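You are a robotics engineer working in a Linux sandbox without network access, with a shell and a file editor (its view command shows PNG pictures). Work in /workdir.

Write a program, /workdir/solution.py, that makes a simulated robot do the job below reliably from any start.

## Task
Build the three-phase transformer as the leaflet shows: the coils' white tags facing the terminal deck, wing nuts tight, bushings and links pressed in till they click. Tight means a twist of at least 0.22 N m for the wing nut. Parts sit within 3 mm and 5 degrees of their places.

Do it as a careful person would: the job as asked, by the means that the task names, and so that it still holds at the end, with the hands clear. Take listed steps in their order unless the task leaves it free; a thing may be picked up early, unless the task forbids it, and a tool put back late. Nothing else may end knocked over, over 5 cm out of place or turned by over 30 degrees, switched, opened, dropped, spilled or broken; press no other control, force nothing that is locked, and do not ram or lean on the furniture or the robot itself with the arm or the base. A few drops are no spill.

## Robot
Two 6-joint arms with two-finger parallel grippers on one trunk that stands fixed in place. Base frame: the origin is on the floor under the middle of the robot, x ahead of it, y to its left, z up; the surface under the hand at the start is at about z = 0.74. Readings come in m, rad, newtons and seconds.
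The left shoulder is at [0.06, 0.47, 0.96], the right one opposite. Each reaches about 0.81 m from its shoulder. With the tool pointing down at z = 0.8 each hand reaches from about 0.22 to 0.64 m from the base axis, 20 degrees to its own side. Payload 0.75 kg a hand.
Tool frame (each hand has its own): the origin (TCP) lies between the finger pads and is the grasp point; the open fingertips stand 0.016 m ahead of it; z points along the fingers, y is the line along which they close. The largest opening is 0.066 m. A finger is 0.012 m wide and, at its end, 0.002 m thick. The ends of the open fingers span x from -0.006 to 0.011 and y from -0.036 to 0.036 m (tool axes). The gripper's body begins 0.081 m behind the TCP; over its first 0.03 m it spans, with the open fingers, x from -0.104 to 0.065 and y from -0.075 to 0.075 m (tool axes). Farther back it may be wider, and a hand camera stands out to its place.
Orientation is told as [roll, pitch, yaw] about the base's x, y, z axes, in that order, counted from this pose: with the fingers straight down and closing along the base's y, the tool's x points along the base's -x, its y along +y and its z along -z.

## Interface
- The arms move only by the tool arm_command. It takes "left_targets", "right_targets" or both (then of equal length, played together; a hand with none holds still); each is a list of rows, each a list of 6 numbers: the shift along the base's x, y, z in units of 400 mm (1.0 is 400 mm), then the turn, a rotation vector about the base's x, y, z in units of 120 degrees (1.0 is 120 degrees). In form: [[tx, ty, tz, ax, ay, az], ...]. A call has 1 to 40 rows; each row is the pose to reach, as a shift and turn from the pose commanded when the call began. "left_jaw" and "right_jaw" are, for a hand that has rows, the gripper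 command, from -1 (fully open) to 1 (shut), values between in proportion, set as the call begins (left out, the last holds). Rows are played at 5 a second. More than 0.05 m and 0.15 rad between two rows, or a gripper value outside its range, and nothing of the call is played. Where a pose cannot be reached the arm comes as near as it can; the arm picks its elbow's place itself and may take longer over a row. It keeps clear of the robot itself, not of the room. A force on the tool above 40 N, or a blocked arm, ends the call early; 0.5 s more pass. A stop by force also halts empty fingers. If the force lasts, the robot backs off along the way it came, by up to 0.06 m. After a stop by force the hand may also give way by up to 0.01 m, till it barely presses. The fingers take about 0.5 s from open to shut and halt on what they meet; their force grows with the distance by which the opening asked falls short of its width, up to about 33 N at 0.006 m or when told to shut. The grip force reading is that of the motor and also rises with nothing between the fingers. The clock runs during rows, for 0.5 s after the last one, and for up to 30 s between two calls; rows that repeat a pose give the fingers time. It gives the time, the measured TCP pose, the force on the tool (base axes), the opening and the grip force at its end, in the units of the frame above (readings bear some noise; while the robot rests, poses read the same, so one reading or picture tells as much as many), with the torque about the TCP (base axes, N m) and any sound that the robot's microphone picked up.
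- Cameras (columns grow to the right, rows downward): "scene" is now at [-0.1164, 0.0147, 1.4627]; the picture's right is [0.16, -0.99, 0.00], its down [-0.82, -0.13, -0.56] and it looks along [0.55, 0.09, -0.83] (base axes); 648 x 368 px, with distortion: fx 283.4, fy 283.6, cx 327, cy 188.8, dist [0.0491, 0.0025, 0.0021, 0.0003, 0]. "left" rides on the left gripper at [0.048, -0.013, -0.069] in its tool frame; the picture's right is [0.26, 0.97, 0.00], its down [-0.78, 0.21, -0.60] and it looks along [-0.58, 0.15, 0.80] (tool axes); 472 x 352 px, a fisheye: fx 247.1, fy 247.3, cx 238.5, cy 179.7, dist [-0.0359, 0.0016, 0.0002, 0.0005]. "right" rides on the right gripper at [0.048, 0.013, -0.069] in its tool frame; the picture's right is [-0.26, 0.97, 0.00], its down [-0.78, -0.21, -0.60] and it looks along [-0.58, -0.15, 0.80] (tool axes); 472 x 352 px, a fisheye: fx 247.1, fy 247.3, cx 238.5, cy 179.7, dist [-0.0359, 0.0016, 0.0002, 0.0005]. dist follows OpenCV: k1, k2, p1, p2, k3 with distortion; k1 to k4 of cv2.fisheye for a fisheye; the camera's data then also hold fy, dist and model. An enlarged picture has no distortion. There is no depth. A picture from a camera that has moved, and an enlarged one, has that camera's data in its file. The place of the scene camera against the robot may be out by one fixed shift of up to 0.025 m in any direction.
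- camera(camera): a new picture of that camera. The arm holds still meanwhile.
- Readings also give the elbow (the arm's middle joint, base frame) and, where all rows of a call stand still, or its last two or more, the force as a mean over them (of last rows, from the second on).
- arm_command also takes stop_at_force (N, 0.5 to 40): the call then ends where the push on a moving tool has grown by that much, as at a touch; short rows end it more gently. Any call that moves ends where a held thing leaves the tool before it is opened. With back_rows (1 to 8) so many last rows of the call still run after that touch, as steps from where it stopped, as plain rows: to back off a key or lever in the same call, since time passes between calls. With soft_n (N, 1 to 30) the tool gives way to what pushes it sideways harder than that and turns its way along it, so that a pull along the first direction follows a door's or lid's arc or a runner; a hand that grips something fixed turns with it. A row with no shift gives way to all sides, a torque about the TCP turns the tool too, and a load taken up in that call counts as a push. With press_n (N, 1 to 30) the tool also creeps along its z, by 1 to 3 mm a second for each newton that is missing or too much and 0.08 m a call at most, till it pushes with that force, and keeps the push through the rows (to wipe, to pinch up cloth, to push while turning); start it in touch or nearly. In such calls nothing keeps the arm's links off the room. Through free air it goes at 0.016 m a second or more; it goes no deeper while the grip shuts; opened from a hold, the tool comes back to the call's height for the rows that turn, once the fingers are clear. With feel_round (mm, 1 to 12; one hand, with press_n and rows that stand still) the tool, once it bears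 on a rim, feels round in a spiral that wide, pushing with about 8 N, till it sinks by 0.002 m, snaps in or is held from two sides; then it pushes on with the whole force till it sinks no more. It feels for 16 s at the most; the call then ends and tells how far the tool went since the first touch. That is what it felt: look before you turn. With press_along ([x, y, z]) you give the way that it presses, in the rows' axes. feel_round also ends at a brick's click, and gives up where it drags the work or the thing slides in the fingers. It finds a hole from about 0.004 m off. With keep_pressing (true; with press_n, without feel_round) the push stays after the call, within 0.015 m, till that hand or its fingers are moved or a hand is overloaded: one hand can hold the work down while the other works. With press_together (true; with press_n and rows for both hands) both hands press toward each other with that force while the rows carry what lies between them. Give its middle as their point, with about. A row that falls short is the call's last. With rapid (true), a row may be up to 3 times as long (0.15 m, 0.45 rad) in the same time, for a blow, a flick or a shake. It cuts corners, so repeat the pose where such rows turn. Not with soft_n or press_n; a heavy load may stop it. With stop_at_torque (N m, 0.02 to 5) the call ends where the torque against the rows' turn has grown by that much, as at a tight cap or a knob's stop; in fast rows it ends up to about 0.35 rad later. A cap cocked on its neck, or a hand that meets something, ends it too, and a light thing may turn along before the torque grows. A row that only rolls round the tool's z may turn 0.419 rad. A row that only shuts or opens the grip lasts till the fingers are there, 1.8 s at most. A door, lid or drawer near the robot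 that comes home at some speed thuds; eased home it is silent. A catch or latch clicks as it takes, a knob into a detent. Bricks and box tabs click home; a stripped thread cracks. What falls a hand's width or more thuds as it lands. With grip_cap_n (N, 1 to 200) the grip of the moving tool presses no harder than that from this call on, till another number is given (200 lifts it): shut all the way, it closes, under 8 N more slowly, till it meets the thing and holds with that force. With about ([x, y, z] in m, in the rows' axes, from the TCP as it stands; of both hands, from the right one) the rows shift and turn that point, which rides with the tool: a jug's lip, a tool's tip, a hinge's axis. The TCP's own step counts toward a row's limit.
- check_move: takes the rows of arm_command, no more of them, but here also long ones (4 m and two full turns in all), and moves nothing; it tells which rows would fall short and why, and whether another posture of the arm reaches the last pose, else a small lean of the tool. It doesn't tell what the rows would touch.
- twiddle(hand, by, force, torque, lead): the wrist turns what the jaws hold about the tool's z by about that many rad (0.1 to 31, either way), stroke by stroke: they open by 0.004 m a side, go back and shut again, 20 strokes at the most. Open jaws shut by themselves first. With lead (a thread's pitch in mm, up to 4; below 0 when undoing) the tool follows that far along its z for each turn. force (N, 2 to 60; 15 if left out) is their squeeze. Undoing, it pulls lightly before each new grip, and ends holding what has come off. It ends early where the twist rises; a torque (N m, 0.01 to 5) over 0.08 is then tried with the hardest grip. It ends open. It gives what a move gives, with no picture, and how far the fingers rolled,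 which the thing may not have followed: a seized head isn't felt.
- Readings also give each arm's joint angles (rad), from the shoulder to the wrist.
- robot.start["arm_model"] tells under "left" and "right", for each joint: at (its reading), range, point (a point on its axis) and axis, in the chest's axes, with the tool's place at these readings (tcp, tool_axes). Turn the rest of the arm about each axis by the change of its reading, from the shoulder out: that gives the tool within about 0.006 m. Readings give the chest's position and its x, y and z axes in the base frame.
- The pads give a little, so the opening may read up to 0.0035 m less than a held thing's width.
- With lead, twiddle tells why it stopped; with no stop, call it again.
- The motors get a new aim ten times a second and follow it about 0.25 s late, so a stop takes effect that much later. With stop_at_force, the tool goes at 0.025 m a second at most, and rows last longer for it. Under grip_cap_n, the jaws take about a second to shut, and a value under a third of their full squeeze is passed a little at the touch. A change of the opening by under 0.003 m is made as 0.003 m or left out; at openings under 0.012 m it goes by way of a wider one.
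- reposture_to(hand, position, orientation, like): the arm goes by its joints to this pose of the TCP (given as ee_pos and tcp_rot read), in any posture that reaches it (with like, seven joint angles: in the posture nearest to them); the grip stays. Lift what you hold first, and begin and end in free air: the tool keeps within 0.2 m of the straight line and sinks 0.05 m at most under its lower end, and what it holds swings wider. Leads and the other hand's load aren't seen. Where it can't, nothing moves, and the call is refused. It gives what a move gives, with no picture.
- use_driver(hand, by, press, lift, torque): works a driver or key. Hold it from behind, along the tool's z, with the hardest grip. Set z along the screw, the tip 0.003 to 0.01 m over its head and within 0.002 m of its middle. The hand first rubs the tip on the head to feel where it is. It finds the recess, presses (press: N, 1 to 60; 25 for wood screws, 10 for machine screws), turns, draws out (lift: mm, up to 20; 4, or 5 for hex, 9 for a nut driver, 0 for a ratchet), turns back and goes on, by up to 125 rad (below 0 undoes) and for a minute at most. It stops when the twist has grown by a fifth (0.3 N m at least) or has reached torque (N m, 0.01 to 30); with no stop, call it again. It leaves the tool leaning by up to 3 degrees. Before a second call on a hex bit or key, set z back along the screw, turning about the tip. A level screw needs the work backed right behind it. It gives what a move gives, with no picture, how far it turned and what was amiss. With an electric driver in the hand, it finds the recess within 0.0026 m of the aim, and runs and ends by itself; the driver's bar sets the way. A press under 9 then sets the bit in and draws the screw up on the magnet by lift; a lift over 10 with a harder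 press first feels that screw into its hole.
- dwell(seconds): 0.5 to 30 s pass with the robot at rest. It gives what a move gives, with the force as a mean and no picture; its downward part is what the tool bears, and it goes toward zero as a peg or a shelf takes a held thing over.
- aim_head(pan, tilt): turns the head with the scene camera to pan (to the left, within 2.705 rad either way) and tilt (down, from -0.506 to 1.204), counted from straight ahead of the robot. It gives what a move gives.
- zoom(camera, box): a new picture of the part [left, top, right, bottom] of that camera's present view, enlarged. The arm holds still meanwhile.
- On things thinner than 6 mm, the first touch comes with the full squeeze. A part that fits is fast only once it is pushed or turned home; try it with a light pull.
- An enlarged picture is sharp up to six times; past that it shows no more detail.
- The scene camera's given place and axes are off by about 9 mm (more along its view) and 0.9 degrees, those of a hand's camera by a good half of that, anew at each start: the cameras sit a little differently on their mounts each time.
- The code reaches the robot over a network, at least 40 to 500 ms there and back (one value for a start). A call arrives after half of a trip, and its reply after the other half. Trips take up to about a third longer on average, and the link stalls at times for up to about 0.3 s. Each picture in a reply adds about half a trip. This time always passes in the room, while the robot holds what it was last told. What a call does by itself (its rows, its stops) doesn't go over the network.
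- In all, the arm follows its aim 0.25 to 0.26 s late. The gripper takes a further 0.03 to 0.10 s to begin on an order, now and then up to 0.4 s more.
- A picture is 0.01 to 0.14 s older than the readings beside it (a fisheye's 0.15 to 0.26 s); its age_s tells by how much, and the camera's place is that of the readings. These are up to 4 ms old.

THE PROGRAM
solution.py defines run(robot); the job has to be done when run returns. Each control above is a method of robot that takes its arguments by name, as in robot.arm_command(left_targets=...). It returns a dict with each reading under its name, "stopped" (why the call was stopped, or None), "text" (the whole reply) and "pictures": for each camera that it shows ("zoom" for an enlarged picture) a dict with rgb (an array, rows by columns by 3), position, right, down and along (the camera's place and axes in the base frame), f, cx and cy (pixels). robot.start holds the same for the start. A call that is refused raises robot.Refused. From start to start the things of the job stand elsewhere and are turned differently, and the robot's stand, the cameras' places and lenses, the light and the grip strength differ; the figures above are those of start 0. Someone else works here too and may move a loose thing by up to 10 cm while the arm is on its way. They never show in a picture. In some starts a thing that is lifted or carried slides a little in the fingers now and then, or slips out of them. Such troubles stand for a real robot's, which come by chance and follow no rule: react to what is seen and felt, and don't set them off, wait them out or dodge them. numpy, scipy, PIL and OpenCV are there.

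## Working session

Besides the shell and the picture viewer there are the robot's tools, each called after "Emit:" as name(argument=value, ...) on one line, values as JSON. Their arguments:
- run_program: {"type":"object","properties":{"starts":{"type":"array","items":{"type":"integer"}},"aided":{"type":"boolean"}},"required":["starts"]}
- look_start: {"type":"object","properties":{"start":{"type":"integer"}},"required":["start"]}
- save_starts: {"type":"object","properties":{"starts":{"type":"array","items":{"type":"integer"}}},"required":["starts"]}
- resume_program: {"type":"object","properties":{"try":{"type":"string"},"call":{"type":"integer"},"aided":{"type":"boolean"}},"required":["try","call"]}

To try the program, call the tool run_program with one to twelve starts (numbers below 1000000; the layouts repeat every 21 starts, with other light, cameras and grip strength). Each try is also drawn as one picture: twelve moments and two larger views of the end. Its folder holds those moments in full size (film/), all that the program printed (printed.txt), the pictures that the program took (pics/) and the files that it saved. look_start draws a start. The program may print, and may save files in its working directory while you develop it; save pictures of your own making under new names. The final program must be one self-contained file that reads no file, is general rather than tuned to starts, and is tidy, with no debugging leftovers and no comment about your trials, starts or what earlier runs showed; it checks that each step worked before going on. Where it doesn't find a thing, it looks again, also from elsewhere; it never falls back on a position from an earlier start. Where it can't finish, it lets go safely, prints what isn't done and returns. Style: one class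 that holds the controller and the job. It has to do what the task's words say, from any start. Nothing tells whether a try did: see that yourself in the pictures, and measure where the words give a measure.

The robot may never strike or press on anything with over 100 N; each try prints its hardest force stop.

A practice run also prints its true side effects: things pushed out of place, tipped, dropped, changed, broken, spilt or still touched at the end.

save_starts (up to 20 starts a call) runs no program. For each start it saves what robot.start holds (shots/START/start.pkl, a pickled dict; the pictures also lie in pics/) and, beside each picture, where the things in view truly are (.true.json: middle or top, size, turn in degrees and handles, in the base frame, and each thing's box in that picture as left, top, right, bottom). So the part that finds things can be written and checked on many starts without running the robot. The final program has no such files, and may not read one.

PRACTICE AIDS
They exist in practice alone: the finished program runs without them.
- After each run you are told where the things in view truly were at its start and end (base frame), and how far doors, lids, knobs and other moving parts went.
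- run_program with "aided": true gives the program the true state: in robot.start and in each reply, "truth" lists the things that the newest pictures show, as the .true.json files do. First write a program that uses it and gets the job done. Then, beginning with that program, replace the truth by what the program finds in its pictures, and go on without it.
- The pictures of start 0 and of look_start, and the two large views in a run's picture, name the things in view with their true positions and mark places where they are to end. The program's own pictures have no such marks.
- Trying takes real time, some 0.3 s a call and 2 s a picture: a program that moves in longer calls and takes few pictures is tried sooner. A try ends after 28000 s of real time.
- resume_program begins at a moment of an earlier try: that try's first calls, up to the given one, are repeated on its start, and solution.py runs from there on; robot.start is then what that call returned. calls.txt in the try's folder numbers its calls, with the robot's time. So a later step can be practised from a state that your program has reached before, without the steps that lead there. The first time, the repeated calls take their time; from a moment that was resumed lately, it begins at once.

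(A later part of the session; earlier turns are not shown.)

```bash
cd /workdir && cat src/vision.py src/models.py src/grips.py
```

```text
# ---------------------------------------------------------------- matching shapes to pictures

TABLE_COLOUR = np.array([0.72, 0.88, 1.10])
# For each paint: its tint, how far that scatters, and the share of it that gloss may leave.
TINTS = {"grey": (-0.01, -0.09, 0.1, 0.3), "steel": (0.0, -0.04, 0.12, 0.3), "white": (0.02, 0.02, 0.1, 0.0),
         "brown": (0.37, 0.3, 0.12, 0.55), "maroon": (0.63, 0.31, 0.15, 0.55), "blue": (-0.26, -0.57, 0.09, 0.8),
         "brass": (0.21, 0.5, 0.12, 0.55), "tan": (0.15, 0.33, 0.09, 0.6), "copper": (0.48, 0.5, 0.12, 0.55),
         "yellow": (0.2, 0.66, 0.12, 0.55), "green": (-0.64, 0.06, 0.14, 0.55), "red": (0.71, 0.31, 0.13, 0.55),
         "dark": (0.04, 0.02, 0.14, 0.55), "table": (-0.13, -0.25, 0.05, 0.75)}
TINT_TABLE = np.array([TINTS[p] for p in PAINTS], np.float32)


def tint(rgb):
    top = rgb.max(-1) + 0.04
    return np.stack([(rgb[..., 0] - rgb[..., 1]) / top, ((rgb[..., 0] + rgb[..., 1]) / 2 - rgb[..., 2]) / top], -1)


def likeness(tints, paint):
    """How well tints fit a paint, from 0 to 1."""
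    wanted, spread = TINT_TABLE[paint, :2], TINT_TABLE[paint, 2]
    share = np.clip((tints * wanted).sum(-1) / ((wanted ** 2).sum(-1) + 1e-6), TINT_TABLE[paint, 3], 1.25)
    return np.exp(-0.5 * ((tints - share[..., None] * wanted) ** 2).sum(-1) / spread ** 2)


def camera_pose(picture):
    left, _, right = np.linalg.svd(np.array([picture["right"], picture["down"], picture["along"]]).T)
    return pose(picture["position"], left @ right)


def frame_box(lens, where, points):
    """The box round these points in the whole picture of a camera with this lens and pose."""
    local = apply(inverse(where), points)
    local[:, 2] = np.maximum(local[:, 2], 0.2 * np.linalg.norm(local, axis=1))
    matrix = np.array([[lens["f"], 0, lens["cx"]], [0, lens["fy"], lens["cy"]], [0, 0, 1]])
    mapping = cv2.fisheye.projectPoints if lens["model"] == "fisheye" else cv2.projectPoints
    pixels = mapping(local[None], np.zeros(3), np.zeros(3), matrix, np.array(lens["dist"], float))[0].reshape(-1, 2)
    size = np.array(lens["rgb"].shape[1::-1])
    return np.r_[np.clip(pixels.min(0), 0, size - 40), np.clip(pixels.max(0), 40, size)]


def table_gains(rgb):
    """Colour gains that give the table its usual colour."""
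    pixels = rgb.reshape(-1, 3) + 1.0
    red, green, blue = pixels.T
    table = pixels[(blue > red * 1.1) & (blue < red * 2.1) & (green > red * 1.02) & (green < blue)]
    if len(table) < 500:
        return np.ones(3)
    gains = TABLE_COLOUR / np.median(table / table.mean(1, keepdims=True), 0)
    return gains / gains.mean()


def make_view(picture, where, gains):
    rgb = (picture["rgb"] / 255.0 * gains).astype(np.float32)
    return SimpleNamespace(rgb=rgb, where=where, f=picture["f"], centre=np.array([picture["cx"], picture["cy"]]) - 0.5,
                           size=np.array(rgb.shape[1::-1]), blurred={})


def smoothed(view, sigma):
    if sigma not in view.blurred:
        view.blurred[sigma] = cv2.GaussianBlur(view.rgb, (0, 0), sigma)
    return view.blurred[sigma]


def project(view, points):
    local = apply(inverse(view.where), points)
    depth = np.maximum(local[..., 2:], 1e-3)
    return local[..., :2] / depth * view.f + view.centre, depth[..., 0]


def sample(image, pixels):
    return cv2.remap(image, np.ascontiguousarray(pixels, np.float32), None, cv2.INTER_LINEAR,
                     borderMode=cv2.BORDER_REPLICATE)


def outline(view, body, where, others=(), most=500):
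    """The body's edge points that this view shows, with their normals in the picture, pointing off the paint."""
    rows, eye = body.edges, apply(inverse(where), view.where[:3, 3])
    sight = unit(eye - rows[:, :3])
    first, second = (sight * rows[:, 6:9]).sum(1), (sight * rows[:, 9:12]).sum(1)
    crease = (rows[:, 17] > 0) & (np.minimum(first, second) > 0.08)
    index = np.nonzero(((first > 0) != (second > 0)) | crease)[0]
    points = apply(where, rows[index, :3])
    pixels, depth = project(view, points)
    inside = (depth > 0.015) & (pixels > 3).all(1) & (pixels < view.size - 4).all(1)
    index, points = index[inside], points[inside]
    for blocker, place, grow in [(body, where, -0.0002)] + list(others):
        free = ~hidden(view.where[:3, 3], points, blocker, place, grow)
        index, points = index[free], points[free]
    if len(index) > most:
        index = index[np.linspace(0, len(index) - 1, most).astype(int)]
    rows, crease, front = rows[index], crease[index], first[index] > 0
    pixels, _ = project(view, apply(where, rows[:, :3]))
    along = unit(project(view, apply(where, rows[:, :3] + 1e-4 * rows[:, 3:6]))[0] - pixels)
    normals = np.column_stack([along[:, 1], -along[:, 0]])
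    away = np.where(crease[:, None], -rows[:, 12:15], rows[:, 6:9] + rows[:, 9:12])
    normals *= np.sign(((project(view, apply(where, rows[:, :3] + 1e-4 * away))[0] - pixels) * normals).sum(1))[:, None]
    return SimpleNamespace(index=index, points=rows[:, :3], pixels=pixels, normals=normals, crease=crease,
                           paint=np.where(front, rows[:, 15], rows[:, 16]).astype(int))


def edge_strength(inner, outer, paint, crease):
    contrast = np.linalg.norm(inner - outer, axis=-1) / (inner.max(-1) + outer.max(-1) + 0.15)
    own = likeness(tint(inner), paint)
    other = np.where(crease, 1, 1 - 0.6 * likeness(tint(outer), paint))
    return contrast / (contrast + 0.12) * (0.1 + 0.9 * own) * other


def find_edges(view, seen, reach):
    """For each outline point: how far along its normal the best edge lies, and how clear that is."""
    steps = np.arange(-reach - 3, reach + 4)
    along = np.column_stack([-seen.normals[:, 1], seen.normals[:, 0]])
    line = seen.pixels[:, None] + steps[:, None] * seen.normals[:, None]
    colours = sum(sample(smoothed(view, 0.7), line + k * along[:, None]) for k in (-1.0, 0.0, 1.0)) / 3
    slope = np.linalg.norm(colours[:, 2:] - colours[:, :-2], axis=2)[:, 1:-1]
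    before, here, after = slope[:, :-2], slope[:, 1:-1], slope[:, 2:]
    strength = edge_strength(colours[:, 1:-5], colours[:, 5:-1], seen.paint[:, None], seen.crease[:, None])
    strength = strength * ((here >= before) & (here > after))
    shift = steps[3:-3] + 0.5 * (before - after) / np.minimum(before - 2 * here + after, -1e-6)
    best = np.argmax(strength * np.exp(-0.5 * (steps[3:-3] / (0.6 * reach)) ** 2), axis=1)
    row = np.arange(len(best))
    return np.where(strength[row, best] > 0, shift[row, best], reach), strength[row, best]


def nudged(where, step, pivot):
    """The pose shifted by step[:3] and turned by step[3:] about the pivot."""
    rotation = turn(step[3:])
    return pose(pivot + step[:3] + rotation @ (where[:3, 3] - pivot), rotation @ where[:3, :3])


def offset(where, origin, pivot):
    """The step that nudges origin to where."""
    return np.r_[apply(where @ inverse(origin), pivot) - pivot, turn_of(where[:3, :3] @ origin[:3, :3].T)]


def belief(shift, angle, axes=np.eye(3)):
    """Information matrix of a pose known to so many mm and degrees along and about these axes."""
    weights = np.r_[np.broadcast_to(np.multiply(shift, MM), 3), np.broadcast_to(np.radians(angle), 3)] ** -2.0
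    both = np.kron(np.eye(2), axes)
    return both @ np.diag(weights) @ both.T


def refine(views, body, start, expected, prior, others=(), reaches=(8, 6, 4, 3, 3)):
    """Fit the body's pose to the edges in the views; prior tells how firmly the expected pose is held."""
    where, pivot = start, apply(expected, body.middle)
    result = SimpleNamespace(where=start, score=0.0, count=0, support=0.0, information=prior)
    for reach in reaches:
        slopes, misses, strengths = [], [], []
        for view in views:
            seen = outline(view, body, where, others)
            if len(seen.index) == 0:
                continue
            miss, strength = find_edges(view, seen, reach)
            points = apply(where, seen.points)
            depth = project(view, points)[1]
            across = np.column_stack([seen.normals * view.f, -(seen.normals * (seen.pixels - view.centre)).sum(1)])
            push = across @ view.where[:3, :3].T / depth[:, None]
            slopes.append(np.column_stack([push, np.cross(points - pivot, push)]))
            misses.append(miss)
            strengths.append(strength)
        if sum(map(len, misses)) < 8:
            return result
        slope, miss, strength = np.vstack(slopes), np.concatenate(misses), np.concatenate(strengths)
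        strayed, step = offset(where, expected, pivot), np.zeros(6)
        for scale in (0.7 * reach, 0.4 * reach, 0.25 * reach):
            weight = np.minimum(strength / 0.4, 1) ** 2 / (1 + ((miss - slope @ step) / scale) ** 2) ** 2 * 0.5
            information = slope.T @ (slope * weight[:, None]) + prior
            step = np.linalg.solve(information, slope.T @ (weight * miss) - prior @ strayed)
        where = nudged(where, step, pivot)
        agree = np.minimum(strength / 0.4, 1) * np.exp(-0.5 * ((miss - slope @ step) / 1.2) ** 2)
        result = SimpleNamespace(where=where, score=agree.mean(), count=len(agree), support=agree.sum(),
                                 information=information)
    return result


def slide(view, body, where, radius, others=(), cells=7):
    """Shift the body across the line of sight, by up to radius, to where its outline fits best."""
    seen = outline(view, body, where, others, most=150)
    if len(seen.index) < 8:
        return where, 0.0
    depth = np.median(project(view, apply(where, seen.points))[1])
    cell = max(1.0, round(radius * view.f / depth / cells))
    grid = np.array(list(product(np.arange(-cells, cells + 1) * cell, repeat=2)))
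    image = smoothed(view, min(0.5 * cell + 0.3, 3.3))
    spots, side = seen.pixels[:, None] + grid, (0.6 * cell + 1) * seen.normals[:, None]
    strength = edge_strength(sample(image, spots - side), sample(image, spots + side), seen.paint[:, None],
                             seen.crease[:, None]).mean(0)
    best = np.argmax(strength * (1 - 0.05 * (grid ** 2).sum(1) / (cells * cell) ** 2))
    return pose(view.where[:3, :2] @ grid[best] * depth / view.f) @ where, strength[best]
# ---------------------------------------------------------------- the kit and the gripper

TABLE = 0.74
PITCH = 68.0
LIMB_FOOT, LIMB_TOP, STUD_TOP = 34.0, 112.0, 142.5
DECK, PIN_X, PIN_TOP, SOCKET_X, SOCKET_TOP = 22.0, -64.2, 35.2, -98.2, 31.5


def base_shape():
    pieces = [box((-119, 35), (-119, 119), (0, 12.4), "grey", seen=False),
              box((-114.8, -44.4), (-97.5, 97.5), (12.4, DECK), "brown", step=4),
              box((-12.7, 12.7), (-82, 82), (12, LIMB_FOOT - 1), "grey", seen=False)]
    for s in (-1, 1):
        pieces += [box(sorted((s * 12.5, s * 21.4)), (-97.7, 97.7), (12.4, LIMB_FOOT), "maroon", step=4),
                   rod(3, (LIMB_TOP, STUD_TOP), "steel", (0, s * PITCH), 0.8, 2)]
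        pieces += [rod(10.85, (DECK, SOCKET_TOP), "blue", (SOCKET_X, s * y), 1.5, 2.5) for y in (22, 46.1)]
    for y, paint in ((PITCH, "yellow"), (0, "green"), (-PITCH, "red")):
        pieces += [rod(12.75, (LIMB_FOOT - 1, LIMB_TOP), "grey", (0, y), 1.5),
                   rod(2.5, (DECK, PIN_TOP), "brass", (PIN_X, y), 1.2, 2),
                   box((-104.9, -90.8), (y - 8, y + 8), (DECK, DECK + 0.3), paint, step=2.5)]
    return shape(*pieces)


def tube(bore, radius, height, paint, lead, bands=()):
    wall = [(radius - 0.7, 0), (radius, 0.7), (radius, height - 0.7), (radius - 0.7, height)]
    stripes = [(radius, z, p) for low, high in bands for z, p in ((low, "copper"), (high, paint))]
    mouth = [(bore, lead), (bore + lead, 0)]
    before, after = mouth + wall[:2], wall[2:] + [(bore + lead, height), (bore, height - lead)] + mouth
    return lathe([(r, z, paint) for r, z in before] + stripes + [(r, z, paint) for r, z in after],
                 solids=[(bore, wall)], step=2.5)


def outer_coil(paint):
    return shape(tube(20.5, 29, 56, paint, 2, [(4, 13.8), (42.2, 52)]),
                 box((22.4, 30.1), (-7.1, 7.1), (11.8, 56.4), "white", step=1.2))


def nut_shape():
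    boss = [(7.2, 0), (8, 0.8), (8, 11.4), (7.2, 12.2)]
    wing = [(5, 1.6), (14, 5), (18, 11), (18, 19), (15, 22), (10, 21), (5, 9.9)]
    return shape(lathe([(r, z, "brass") for r, z in [(0, 0)] + boss + [(0, 12.2)]], solids=[(0, boss)], step=1.2),
                 *[hull([(s * x, y, z) for x, z in wing for y in (-2, 2)], "brass", step=1.2) for s in (-1, 1)])


def bushing_shape():
    foot = [(10.7, 0), (11.7, 1), (11.7, 13), (10.7, 14)]
    sheds = [[(8, z - 2), (12.8, z - 0.3), (12.8, z + 0.3), (8, z + 3)] for z in (16, 25.7, 35.6)]
    profile = [(r, z, "brass") for r, z in [(0, 0)] + foot[:3]]
    profile += [(r, z, "white") for r, z in foot[3:] + sum(sheds, [])[1:] + [(8, 42.8)]]
    profile += [(r, z, "brass") for r, z in [(5.9, 42.8), (5.9, 46.9), (2.9, 46.9), (2.9, 53), (0, 53)]]
    stretches = [foot, [(8, 14), (8, 42.8)], [(5.9, 42.8), (5.9, 46.9)], [(2.9, 46.9), (2.9, 53)]] + sheds
    return shape(lathe(profile, solids=[(0, s) for s in stretches], step=1.5))


def link_shape():
    pin = [(1.1, -8.0), (1.9, -6.4), (1.9, 0)]
    return shape(box((-18, 18), (-7.1, 7.1), (0, 26.2), "blue", 1.0, step=2),
                 *[lathe([(r, z, "brass") for r, z in [(0, -8.3)] + pin], (x, 0), 0.8, [(0, pin)]) for x in (-12, 12)])


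def yoke_shape():
    return shape(box((-81, 81), (-12, 12), (0, 21), "grey", sharp=True),
                 *[box((x - 6.5, x + 6.5), (-6.5, 6.5), (20.9, 21.1), "white", step=2) for x in (-PITCH, PITCH)])


def rest_shape():
    return shape(box((-52, 52), (-23, 23), (0, 4.5), "tan"),
                 *[box((x - 9, x + 9), (-14, 14), (4.5, 22), "tan", step=6) for x in (-27, 27)])


def finger_pieces(opening):
    tip = [(-2.5, 0, 16), (7.5, 0, 16), (-2.5, 1.67, 16), (7.5, 1.67, 16)]
    waist = [(-15.2, 3.44, -20), (17.5, 3.44, -20), (-15.2, 18, -20), (14.4, 18, -20)]
    root = [(x, y, z) for x, z in ((-26, -50), (24, -40), (-26, -81), (22, -81)) for y in (7, 31)]
    pieces = []
    for s in (-1, 1):
        end, rest = (np.array(c) * [1, s, 1] + [0, s * opening / MM / 2, 0] for c in (tip + waist, waist + root))
        pieces += [hull(end, "dark", step=1.5), hull(rest, "dark", seen=False)]
        pieces[-2].edges = pieces[-2].edges[pieces[-2].edges[:, 2] > -0.019]
    return pieces


def palm_pieces(hand):
    side = SIDE[hand]
    blocks = [((-20, 26), (-75, 75), (-111, -81)), ((-22, 26), (-18, 18), (-150, -111)),
              ((-104, -58), (-22, 22), (-128, -84)), ((-60, -20), (-14, 14), (-140, -108)),
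              ((26, 50), (side * 8 - 7, side * 8 + 7), (-98, -80)), ((45, 65), (side * 15 - 9, side * 15 + 9), (-90, -70)),
              ((-24, 24), (-30, 30), (-220, -150))]
    return [box(*b, "dark", seen=False) for b in blocks]


@cache
def fingers_shape(millimetres):
    return shape(*finger_pieces(millimetres * MM))


@cache
def gripper_skin(hand, millimetres):
    """Points on the gripper at that opening, and the room that each should keep from other things."""
    pieces = finger_pieces(millimetres * MM)
    groups = [(pieces[::2], 0.003, 0.001), (pieces[1::2], 0.007, 0.003), (palm_pieces(hand), 0.011, 0.005)]
    points = [skin([s for p in group for s in p.solids], spacing) for group, spacing, _ in groups]
    return np.vstack(points), np.concatenate([np.full(len(p), g[2]) for p, g in zip(points, groups)])


BASE = base_shape()
SHAPES = {"ring": shape(tube(13.55, 28, 11, "tan", 0.9)),
          "inner": shape(tube(13.4, 19.5, 64, "white", 2.3, [(4.5, 59.5)])),
          "yellow": outer_coil("yellow"), "green": outer_coil("green"), "red": outer_coil("red"),
          "yoke": yoke_shape(), "nut": nut_shape(), "bushing": bushing_shape(), "link": link_shape(),
          "rest": rest_shape()}
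PLATFORM = (shape(box((-300, 170), (-700, 700), (700, 840), "dark", seen=False)), pose())
LEAFLET = shape(hull([(x, y, z) for x, z in ((125, 0), (255, 280), (320, 280), (320, 0)) for y in (-220, 220)], "white",
                     seen=False))
CLUTTER = shape(box((150, 800), (-700, 700), (700, 810), "dark", seen=False))
# ---------------------------------------------------------------- grips and seats

WIDEST = 0.066


def pinches(width, point, depth, yaws=(0,), cost=0.0):
    """Tool poses in a part's frame that close on it across the yaw, with the pads that deep over the point (mm)."""
    pad = pose(np.array([-2.5, 0, -depth]) * MM)
    return [(pose(np.array(point) * MM, aimed(yaw, tilt)) @ pad, width * MM, cost)
            for yaw in yaws for tilt in np.radians(np.arange(-175, 180, 10))]


@cache
def grips_of(kind):
    """The ways to hold a part that keep the rest of the gripper off it."""
    quarter, all_round = (np.pi / 2,), np.arange(24) * np.pi / 12
    found = {"ring": lambda: pinches(56, (0, 0, 9), 11),
             "inner": lambda: pinches(39, (0, 0, 54), 10) + pinches(39, (0, 0, 32), 9, cost=0.3),
             "yoke": lambda: pinches(24, (0, 0, 13), 9),
             "nut": lambda: pinches(36, (0, 0, 15), 12, quarter),
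             "bushing": lambda: pinches(25.6, (0, 0, 27), 11),
             "link": lambda: pinches(36, (0, 0, 16), 13, quarter)}.get(
        kind, lambda: pinches(58, (0, 0, 47), 11, all_round))()
    usable = []
    for tool, width, cost in found:
        points, margins = gripper_skin("right", int(min(width / MM + 8, 66)))
        if clearance(apply(tool, points), margins, [(SHAPES[kind], pose())]) > 0:
            usable.append((tool, width, cost))
    tools, widths, costs = map(np.array, zip(*usable))
    return SimpleNamespace(tools=tools, widths=widths, costs=costs)


@cache
def skin_of(kind):
    return skin(SHAPES[kind].solids, 0.008)


def seat(kind, x, y, z, entry, yaw=None, slides=(0,)):
    """A part's place on the base, the height of what it is threaded over, and how far it may be left to slide (mm)."""
    return SimpleNamespace(kind=kind, where=pose(np.array([x, y, z]) * MM, spin(2, yaw or 0.0)), rise=(entry - z) * MM,
                           mouth=(min(entry, LIMB_TOP if len(slides) > 1 else entry) - z) * MM,
                           copies=np.array(ROUND) if yaw is None else KIT[kind].copies, slides=np.array(slides) * MM)


def seats_in_order():
    limbs = [(0, LIMB_TOP), (PITCH, STUD_TOP), (-PITCH, STUD_TOP)]
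    return ([seat("ring", 0, y, LIMB_FOOT, top, None, (0, 15, 30, 45, 60)) for y, top in limbs]
            + [seat("inner", 0, y, LIMB_FOOT + 11, top, None, (0, 15, 30, 45)) for y, top in limbs]
            + [seat(kind, 0, y, LIMB_FOOT + 11, top, np.pi, (0, 12, 25, 40))
               for kind, (y, top) in zip(COILS, limbs)]
            + [seat("yoke", 0, 0, LIMB_TOP, STUD_TOP, np.pi / 2)]
            + [seat("nut", 0, y, LIMB_TOP + 21, STUD_TOP) for y in (PITCH, -PITCH)]
            + [seat("bushing", PIN_X, y, DECK, PIN_TOP) for y in (0, PITCH, -PITCH)]
            + [seat("link", SOCKET_X, y, SOCKET_TOP, SOCKET_TOP + 8.3, np.pi / 2) for y in (34, -34)])
```

```bash
cd /workdir && cat src/finding.py src/control.py
```

```text
# ---------------------------------------------------------------- finding things on the table

CELL = 0.002
MAP_X, MAP_Y = np.arange(0.16, 0.9, CELL), np.arange(-0.76, 0.76, CELL)


def resting(kind, up, place, yaw):
    """The pose of a part that lies on the table with its direction up on top and its middle over the place."""
    body = SHAPES[kind]
    tipped = spin(0, np.arccos(up[2])) if abs(up[2]) > 0.99 else turn(unit(np.cross(up, Z)) * np.arccos(up[2]))
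    rotation = spin(2, yaw) @ tipped
    return pose((*(place[:2] - (rotation @ body.middle)[:2]), TABLE - (body.corners @ up).min()), rotation)


def middle_of(part):
    return apply(part.where, SHAPES[part.kind].middle)


def covered(view, others):
    """A mask of what these things cover in the view."""
    mask = np.zeros(view.rgb.shape[:2], np.float32)
    for body, where, _ in others:
        for solid in body.solids:
            pixels, depth = project(view, apply(where, solid))
            if depth.min() > 0.01:
                cv2.fillConvexPoly(mask, cv2.convexHull(pixels.round().astype(np.int32)), 1.0)
    return cv2.dilate(mask, np.ones((5, 5)))


def table_map(views, height, others):
    """The views' colours, seen from above at that height over the table, and which view shows each cell (or -1)."""
    cells = np.stack(np.meshgrid(MAP_X, MAP_Y, [TABLE + height], indexing="ij"), -1)[:, :, 0]
    colours, source, best = np.zeros(cells.shape, np.float32), np.full(cells.shape[:2], -1), np.zeros(cells.shape[:2])
    for i, view in enumerate(views):
        pixels, depth = project(view, cells)
        inside = np.minimum(pixels, view.size - 1 - pixels).min(-1) * depth / view.f * (depth > 0.03)
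        better = (inside > best) & (sample(covered(view, others), pixels) == 0)
        colours[better], source[better] = sample(smoothed(view, 0.7), pixels)[better], i
        best[better] = inside[better]
    return colours, source


def bare_table(colours, source):
    return likeness(tint(colours), PAINTS.index("table")) * (source >= 0)


def table_top(views):
    """A mask of the map's cells that belong to the table."""
    bare = cv2.blur(bare_table(*table_map(views, 0.0, ())), (5, 5)) > 0.4
    _, labels = cv2.connectedComponents(cv2.erode(bare.astype(np.uint8), np.ones((5, 5))))
    middle = np.bincount(labels[(labels > 0) & (np.abs(MAP_Y) < 0.4)], minlength=2)
    cells = np.argwhere(np.isin(labels, np.nonzero(middle > 0.1 * middle.max())[0]))
    return cv2.fillConvexPoly(np.zeros(bare.shape, np.uint8), cv2.convexHull(cells[:, ::-1].astype(np.int32)), 1)


def blots(views, kind, top, others):
    """Places on the table's top where the views show much of the kind's paint, each with the view that shows it."""
    body, paint = SHAPES[kind], KIT[kind].paint
    colours, source = table_map(views, np.ptp(body.corners @ KIT[kind].ups[0]) * 0.6, others)
    alike, bare, light = likeness(tint(colours), paint) * (source >= 0) * top, bare_table(colours, source), colours.max(-1)
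    shade = light / (cv2.blur(bare * light, (61, 61)) / (cv2.blur(bare, (61, 61)) + 1e-4) + 1e-4)
    alike *= {"white": np.clip((shade - 0.8) * 3, 0, 1), "grey": np.clip((1.1 - shade) * 5, 0, 1)}.get(PAINTS[paint], 1)
    spread = np.sort(np.ptp(body.corners, axis=0))[1] / CELL
    near, wide = (cv2.GaussianBlur(alike, (0, 0), share * spread) for share in (0.35, 1.2))
    strength = near - 0.7 * wide
    rows, columns = np.nonzero((strength >= cv2.dilate(strength, np.ones((15, 15)))) & (strength > 0.04))
    source = cv2.dilate(source.astype(np.int16), np.ones((21, 21))) * (source < 0) + source * (source >= 0)
    return [(np.array([MAP_X[rows[i]], MAP_Y[columns[i]]]), views[source[rows[i], columns[i]]])
            for i in np.argsort(-strength[rows, columns])]


def tag_turn(view, body, where, others):
    """The turn about a coil's axis that brings its tag to where the view shows white, and how clearly it does."""
    angles = np.arange(180) * np.pi / 90
    profile = np.array([(r, 0, 56.3) for r in (24, 25.5, 27)] + [(29.4, 0, z) for z in (50, 45, 40, 18, 14)]) * MM
    points, normals = (np.einsum("aij,pj->api", where[:3, :3] @ spin(2, angles), rows).reshape(-1, 3)
                       for rows in (profile, np.array([Z] * 3 + [X] * 5)))
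    points += where[:3, 3]
    pixels, facing = project(view, points)[0], (unit(view.where[:3, 3] - points) * normals).sum(1)
    seen = ((pixels > 1) & (pixels < view.size - 2)).all(1) & (facing > 0.15)
    for blocker, place, grow in [(body, where, -0.0012)] + list(others):
        seen &= ~hidden(view.where[:3, 3], points, blocker, place, grow)
    colours = sample(smoothed(view, 0.7), pixels.reshape(180, -1, 2))
    white, seen = likeness(tint(colours), PAINTS.index("white")), seen.reshape(180, -1) * 1.0

    def around(values, half):
        return sum(np.roll(values, shift, 0) for shift in range(-half, half + 1))

    on, count = around(white * seen, 7), around(seen, 7)
    beside, rest = around(white * seen, 16) - on, around(seen, 16) - count
    gain = ((on - count * beside / np.maximum(rest, 1)) * (rest > 3)).sum(1) / np.sqrt(15 * count.sum(1) + 200)
    return wrap(angles[np.argmax(gain)]), gain.max()


def fit_part(view, kind, start, expected, prior, others, reaches):
    """Fit a part to a view; a turned part is not let spin, except that a coil follows its tag."""
    body, axis = SHAPES[kind], np.r_[0, 0, 0, expected[:3, 2]]
    firm = prior + np.outer(axis, axis) * 1e5 * (kind in TURNED)
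    fit = refine([view], body, start, expected, firm, others, reaches)
    if kind in COILS:
        angle, fit.tag = tag_turn(view, body, fit.where, others)
        if fit.tag > 0.3:
            spun = pose(rotation=spin(2, angle))
            other = refine([view], body, fit.where @ spun, expected @ spun, prior + np.outer(axis, axis) * 1e3, others,
                           reaches[-4:])
            other.tag = fit.tag
            fit = other if other.score > fit.score - 0.04 else fit
    fit.kind = kind
    return fit


def match(view, kind, place, ups, others, radius):
    """The best fit to the view of a part of this kind that lies within radius of the place."""
    body, eye, tries = SHAPES[kind], view.where[:3, 3], []
    for up in ups:
        copies = 1 if abs(up[2]) < 0.99 else 24 if kind in TURNED else 2
        for yaw in np.arange(0, 2 * np.pi / copies - 0.01, np.pi / 12 if body.reach < 0.055 else np.pi / 24):
            where = resting(kind, up, place, yaw)
            slid, strength = slide(view, body, where, radius, others)
            ray, middle = apply(slid, body.middle) - eye, apply(where, body.middle)
            tries.append((strength, pose(eye + ray * (middle - eye)[2] / ray[2] - middle) @ where))
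    fits = []
    for _, where in sorted(tries, key=lambda entry: -entry[0])[:4]:
        fit = fit_part(view, kind, where, where, belief((15, 15, 3), (2, 2, 20)), others, (7, 5, 4, 3, 3))
        whole = len(outline(view, body, fit.where).index)
        fit.merit = fit.support / (0.7 * fit.count + 0.3 * whole + 5)
        fits.append(fit)
    return max(fits, key=lambda fit: fit.merit)


def overlap(kind, where, things):
    """How deep a part at this pose would lie within these things."""
    points = apply(where, SHAPES[kind].corners * 0.9 + SHAPES[kind].middle * 0.1)
    return -clearance(points, np.zeros(len(points)), things, 0.001)


def seek(views, kind, count, top, others, ups):
    """Up to count parts of this kind that the views show beside the other things."""
    fits, radius = [], max(0.012, 0.5 * SHAPES[kind].reach)
    for place, view in blots(views, kind, top, others)[:count + 5]:
        fits.append(match(view, kind, place, ups, others, radius))
        if fits[-1].merit > 0.3 and radius > 0.02:
            fits.append(match(view, kind, middle_of(fits[-1]), ups, others, 0.012))
    found = []
    for fit in sorted(fits, key=lambda fit: -fit.merit):
        taken = list(others) + [(SHAPES[kind], part.where) for part in found]
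        apart = all(np.linalg.norm(middle_of(fit) - middle_of(part)) > 0.015 for part in found)
        if fit.merit > 0.42 and len(found) < count and apart and overlap(kind, fit.where, taken) < 0.004:
            found.append(fit)
    return found


class TransformerBuilder:
    """Drives the two arms and builds the transformer."""

    def __init__(self, robot):
        self.robot = robot
        self.lenses = robot.start["pictures"]
        self.gains = {}
        self.scene_fix = pose()
        self.base = None
        self.fixtures = [PLATFORM]
        self.parts = []
        self.top = self.free = None
        self.sightings = []
        self.random = np.random.default_rng(0)
        self.arms = [SimpleNamespace(hand=hand, offsets=np.zeros(6), held=None, grip=None, mount=None, lens=None)
                     for hand in SIDE]
        self.take_readings(robot.start)
        for arm in self.arms:
            arm.command = arm.motors - droop(arm.hand, arm.motors)[0]
            arm.lean = np.zeros(6)

    # ------------------------------------------------------------ readings

    def call(self, name, **arguments):
        reply = getattr(self.robot, name)(**arguments)
        if "left_ee_pos" in reply:
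            self.take_readings(reply)
        return reply

    def take_readings(self, reply):
        for arm in self.arms:
            hand = arm.hand
            arm.motors = np.delete(reply[hand + "_joint angles"], 2)
            rotation = Rotation.from_euler("xyz", reply[hand + "_tcp_rot"]).as_matrix() @ DOWN
            self.fit_motors(arm, pose(reply[hand + "_ee_pos"], rotation), 0.0006)
            arm.opening = reply[hand + "_width"]
            arm.force, arm.torque = np.array(reply[hand + "_ft_force"]), np.array(reply[hand + "_torque"])

    @staticmethod
    def fit_motors(arm, reported, spread):
        """Refine the joint angles, known to within spread, by a reported tool pose."""
        now, rates = chain(arm.hand, arm.motors)[0], jacobian(arm.hand, arm.motors)
        weighted = rates.T @ belief(0.12, 0.03)
        arm.motors = arm.motors + np.linalg.solve(weighted @ rates + np.eye(6) / spread ** 2,
                                                  weighted @ offset(reported, now, now[:3, 3]))

    @staticmethod
    def joints(arm):
        return arm.motors + arm.offsets

    def tool(self, arm):
        return chain(arm.hand, self.joints(arm))[0]

    # ------------------------------------------------------------ moving

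    def follow(self, arm, path, efforts=None, touching=False, rest=1, **options):
        """Drive the joints through these angles, allowing for droop and friction; efforts are extra joint torques.

        Returns the reason for an early stop, or None, and the robot's words.
        """
        hand, before, commands = arm.hand, self.joints(arm), []
        load = WEIGHTS.get(arm.held.kind, 0.0) if arm.held else 0.0
        first = before
        for i, q in enumerate(path):
            bent, play = droop(hand, q, load)
            arm.lean = np.where(np.abs(q - before) > 3e-4, np.sign(q - before), arm.lean)
            pushed = 0 if efforts is None else efforts[i] / STIFFNESS
            aim, last = q - arm.offsets - bent + arm.lean * play + pushed, commands[-1] if commands else arm.command
            commands += joint_steps(hand, last, aim, 0.048, 0.14)
            before = q
        commands += commands[-1:] * rest
        words = ""
        for i in range(0, len(commands), 40):
            origin = chain(hand, arm.command)[0]
            rows = [offset(chain(hand, c)[0], origin, origin[:3, 3]) / ROW_UNITS for c in commands[i:i + 40]]
            reply = self.call("arm_command", **{hand + "_targets": np.array(rows).tolist()}, **options)
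            arm.command, words = commands[i:i + 40][-1], words + reply["text"]
            if reply["stopped"]:
                arm.command, arm.lean = arm.motors - droop(hand, self.joints(arm), load)[0], np.zeros(6)
                return reply["stopped"], words
        if not touching and efforts is None:
            bent, play = droop(hand, self.joints(arm), load)
            driven = np.abs(self.joints(arm) - first) > 0.003
            arm.command = np.where(driven & (arm.lean != 0), arm.motors - bent + arm.lean * play, arm.command)
        return None, words

    def line(self, arm, goal, stride=0.012, start=None):
        """Joint angles along the straight way to a pose; None where it leaves the arm's reach."""
        start = self.tool(arm) if start is None else start
        span = offset(goal, start, start[:3, 3])
        count = int(max(np.linalg.norm(span[:3]) / stride, np.linalg.norm(span[3:]) / 0.1)) + 1
        tools = np.array([between(start, goal, (i + 1) / count) for i in range(count)])
        return list(solve_arm(arm.hand, tools)) if np.isfinite(awkwardness(arm.hand, tools, 0.12)).all() else None

    def glide(self, arm, goal, stride=0.012, **options):
        """Move straight to a pose; True if nothing stopped the arm."""
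        path = self.line(arm, goal, stride)
        return path is not None and self.follow(arm, path, **options)[0] is None

    def set_jaws(self, arm, opening, **options):
        jaw = float(np.clip(1 - opening / 0.033, -1, 1))
        return self.call("arm_command", **{arm.hand + "_targets": [[0.0] * 6] * 2, arm.hand + "_jaw": jaw}, **options)

    # ------------------------------------------------------------ finding a way

    def things(self, without=None):
        """Every shape that stands in the room, with its pose."""
        held = [arm.held for arm in self.arms]
        parts = [p for p in self.parts if p is not without and not any(p is h for h in held)]
        return self.fixtures + [(BASE, self.base)] + [(SHAPES[p.kind], p.where) for p in parts]

    @staticmethod
    def room(arm, q, opening, things, limit, load=None):
        """How clear the gripper, the forearm and a load's points stay of these things, and of the table."""
        points, margins = gripper_skin(arm.hand, int(np.ceil(opening / MM / 2)) * 2)
        if load is not None:
            points, margins = np.vstack([points, load]), np.r_[margins, np.full(len(load), 0.002)]
        tool, joints, _ = chain(arm.hand, q)
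        points = apply(tool, points)
        above = (points[:, 2] - TABLE - margins).min()
        if above < -0.01:
            return above, above
        forearm = clearance(np.linspace(joints[2], joints[3], 12), np.full(12, 0.035), things, limit)
        return clearance(points, margins, things, forearm), above

    def route(self, arm, goal, room=0.012):
        """Joint angles to a posture, keeping that room from things except near both ends; None if none is found."""
        hand, start, things = arm.hand, self.joints(arm), self.things()
        load = apply(arm.grip, skin_of(arm.held.kind)) if arm.held else None

        def room_at(q):
            return min(self.room(arm, q, arm.opening, things, room, load))

        ends = [(chain(hand, q)[0][:3, 3], room_at(q)) for q in (start, goal)]

        def free(first, last):
            for q in joint_steps(hand, first, last, 0.014, 0.08):
                place = chain(hand, q)[0][:3, 3]
                wanted = min(gap - 0.001 + 0.1 * np.linalg.norm(place - end) for end, gap in ends)
                if room_at(q) < min(wanted, 0.9 * room):
                    return False
            return True

        def raised(q, lift, fold, jitter=0.0):
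            step = np.array([0, -lift - 0.5 * fold, fold, 0, 0, 0]) + jitter * self.random.normal(size=6)
            return np.clip(q + step, np.maximum(LOW + 0.1, [-4, -4, 0.45, -4, 0.2, -4]), HIGH - 0.1)

        ways = [(0, 0, 0), (0.1, 0, 0), (0.2, 0, 0), (0.33, 0, 0), (0.15, 0.3, 0), (0.3, 0.3, 0), (0.45, 0.1, 0)]
        ways += [(self.random.uniform(0.05, 0.5), self.random.uniform(-0.2, 0.5), 0.08) for _ in range(25)]
        exits, entries = [], []
        for way in ways:
            out, into = (raised(q, *way) if way[0] else q for q in (start, goal))
            new_exits = [out] if free(start, out) else []
            new_entries = [into] if free(into, goal) else []
            pairs = list(product(new_exits, entries)) + list(product(exits + new_exits, new_entries))
            exits, entries = exits + new_exits, entries + new_entries
            for out, into in pairs[-6:]:
                if free(out, into):
                    legs = [(start, out), (out, into), (into, goal)]
                    return [q for a, b in legs if a is not b for q in joint_steps(hand, a, b) + [b]]
        return None

    def travel(self, arm, goal, room=0.012):
        """Go to a posture through free air; True on arrival."""
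        path = self.route(arm, goal, room)
        return path is not None and self.follow(arm, path, rest=0)[0] is None

    def park(self, arm):
        goal = solve_arm(arm.hand, pose((0.22, -SIDE[arm.hand] * 0.55, 1.12), DOWN))
        if np.abs(goal - self.joints(arm)).max() < 0.15:
            return True
        if self.base is None:
            return self.follow(arm, joint_steps(arm.hand, self.joints(arm), goal))[0] is None
        return self.travel(arm, goal)

    # ------------------------------------------------------------ looking

    def scene_view(self, points):
        """An enlarged picture of these points from the head."""
        lens = self.lenses["scene"]
        box = frame_box(lens, self.scene_fix @ camera_pose(lens), points)
        picture = self.call("zoom", camera="scene", box=box.tolist())["pictures"]["zoom"]
        if "scene" not in self.gains:
            self.gains["scene"] = table_gains(picture["rgb"])
        return make_view(picture, self.scene_fix @ camera_pose(picture), self.gains["scene"])

    def hand_view(self, arm, points):
        """An enlarged picture of these points from the hand."""
        box = frame_box(self.lenses[arm.hand], self.tool(arm) @ arm.lens, points)
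        picture = self.call("zoom", camera=arm.hand, box=box.tolist())["pictures"]["zoom"]
        self.fit_motors(arm, camera_pose(picture) @ inverse(arm.mount), 0.02)
        return make_view(picture, self.tool(arm) @ arm.lens, self.gains[arm.hand])

    def blockers(self, without=None):
        """What may hide an outline: the parts, the fingers and what they hold."""
        found = [(body, where, 0.001) for body, where in self.things(without)[len(self.fixtures):]]
        for arm in self.arms:
            found.append((fingers_shape(round(arm.opening / MM)), self.tool(arm), 0.001))
            if arm.held and arm.held is not without:
                found.append((SHAPES[arm.held.kind], self.tool(arm) @ arm.grip, 0.002))
        return [entry for entry in found if entry[0] is not without]

    # ------------------------------------------------------------ calibration

    def calibrate_lens(self, arm):
        """Find where the hand's camera truly sits, by the fingers in its picture."""
        self.follow(arm, [self.joints(arm)], rest=0)
        self.set_jaws(arm, 0.04)
        picture = self.call("zoom", camera=arm.hand, box=[118, 70, 358, 290])["pictures"]["zoom"]
        before = chain(arm.hand, arm.motors)[0]
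        self.call("dwell", seconds=0.5)
        arm.mount = inverse(between(before, chain(arm.hand, arm.motors)[0], 0.5)) @ camera_pose(picture)
        self.gains[arm.hand] = table_gains(self.lenses[arm.hand]["rgb"])
        view, fingers = make_view(picture, arm.mount, self.gains[arm.hand]), shape(*finger_pieces(arm.opening))
        found = refine([view], fingers, slide(view, fingers, pose(), 0.012)[0], pose(), belief(5, 0.5), (),
                       (14, 10, 6, 4, 3, 3))
        arm.lens = inverse(found.where) @ arm.mount
        return found.score

    def sight_base(self, arm, radius):
        """Look at the base from the hand and keep the sighting for the calibration."""
        view = self.hand_view(arm, apply(self.base, BASE.corners * 1.15))
        others, where = self.blockers(BASE), self.base
        for reach in (radius, radius / 4):
            where = slide(view, BASE, where, reach, others)[0]
        found = refine([view], BASE, where, where, belief(20, 4), others, (12, 10, 8, 6, 4, 3, 3))
        if found.score > 0.55 and found.support > 120:
            self.sightings.append((arm, arm.motors, inverse(found.where) @ self.tool(arm)))
            self.fit_offsets()
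        return found

    def fit_offsets(self):
        """Fit the joints' zero errors and the base's place to all sightings."""
        guess = self.base

        def placed(x):
            return pose((*(guess[:2, 3] + x[:2]), TABLE), spin(2, x[2] + turn_of(guess)[2]))

        def misses(x):
            offsets, rows = dict(zip(SIDE, x[3:].reshape(2, 6))), []
            for arm, motors, tool_in_base in self.sightings:
                tool = chain(arm.hand, motors + offsets[arm.hand])[0]
                rows.append(offset(placed(x) @ tool_in_base, tool, tool[:3, 3]) / ([0.0006] * 3 + [0.003] * 3))
            return np.r_[np.ravel(rows), x / np.r_[0.03, 0.03, 0.1, np.tile([0.01, 0.02, 0.02, 0.06, 0.06, 0.1], 2)]]

        start = np.r_[np.zeros(3), self.arms[0].offsets, self.arms[1].offsets]
        best = least_squares(misses, start, loss="soft_l1", f_scale=2.0, x_scale=0.01).x
        self.base = placed(best)
        for arm, offsets in zip(self.arms, best[3:].reshape(2, 6)):
            arm.offsets = offsets

    def outlooks(self, arm, count):
        """Postures, as unlike as may be, from which the hand's camera sees the base."""
        side, things, found = SIDE[arm.hand], self.things(), []
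        for _ in range(1500):
            heading, tilt, roll, distance = self.random.uniform((-0.5, -0.1, -0.5, 0.18), (1.7, 1.1, 0.5, 0.3))
            rotation = spin(2, side * heading) @ spin(1, -tilt) @ spin(0, roll) @ DOWN
            sight = rotation @ arm.lens[:3, :3] @ unit(np.r_[self.random.uniform((-0.35, -0.4), (0.35, 0.0)), 1])
            tool = pose(apply(self.base, (-0.04, 0, 0.05)) - distance * sight - rotation @ arm.lens[:3, 3], rotation)
            q = solve_arm(arm.hand, tool)
            if awkwardness(arm.hand, tool) < 1.0 and min(self.room(arm, q, WIDEST, things, 0.04)) > 0.035:
                found.append(q)
        found = np.array(found)
        chosen = [found[np.argmin(np.linalg.norm(found - found.mean(0), axis=1))]]
        while len(chosen) < count:
            chosen.append(found[np.argmax(np.linalg.norm(found[:, None] - np.array(chosen), axis=2).min(1))])
        return chosen[:1] + sorted(chosen[1:], key=lambda q: q[3])

    def calibrate_arm(self, arm):
        """Look at the base with the wrist in many postures."""
        self.set_jaws(arm, WIDEST)
        for q in self.outlooks(arm, 8):
            if self.travel(arm, q, 0.035):
                self.sight_base(arm, 0.012 if self.sighted(arm) > 1 else 0.035)
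        return self.sighted(arm) >= 4

    def sighted(self, arm):
        return sum(entry[0] is arm for entry in self.sightings)
```

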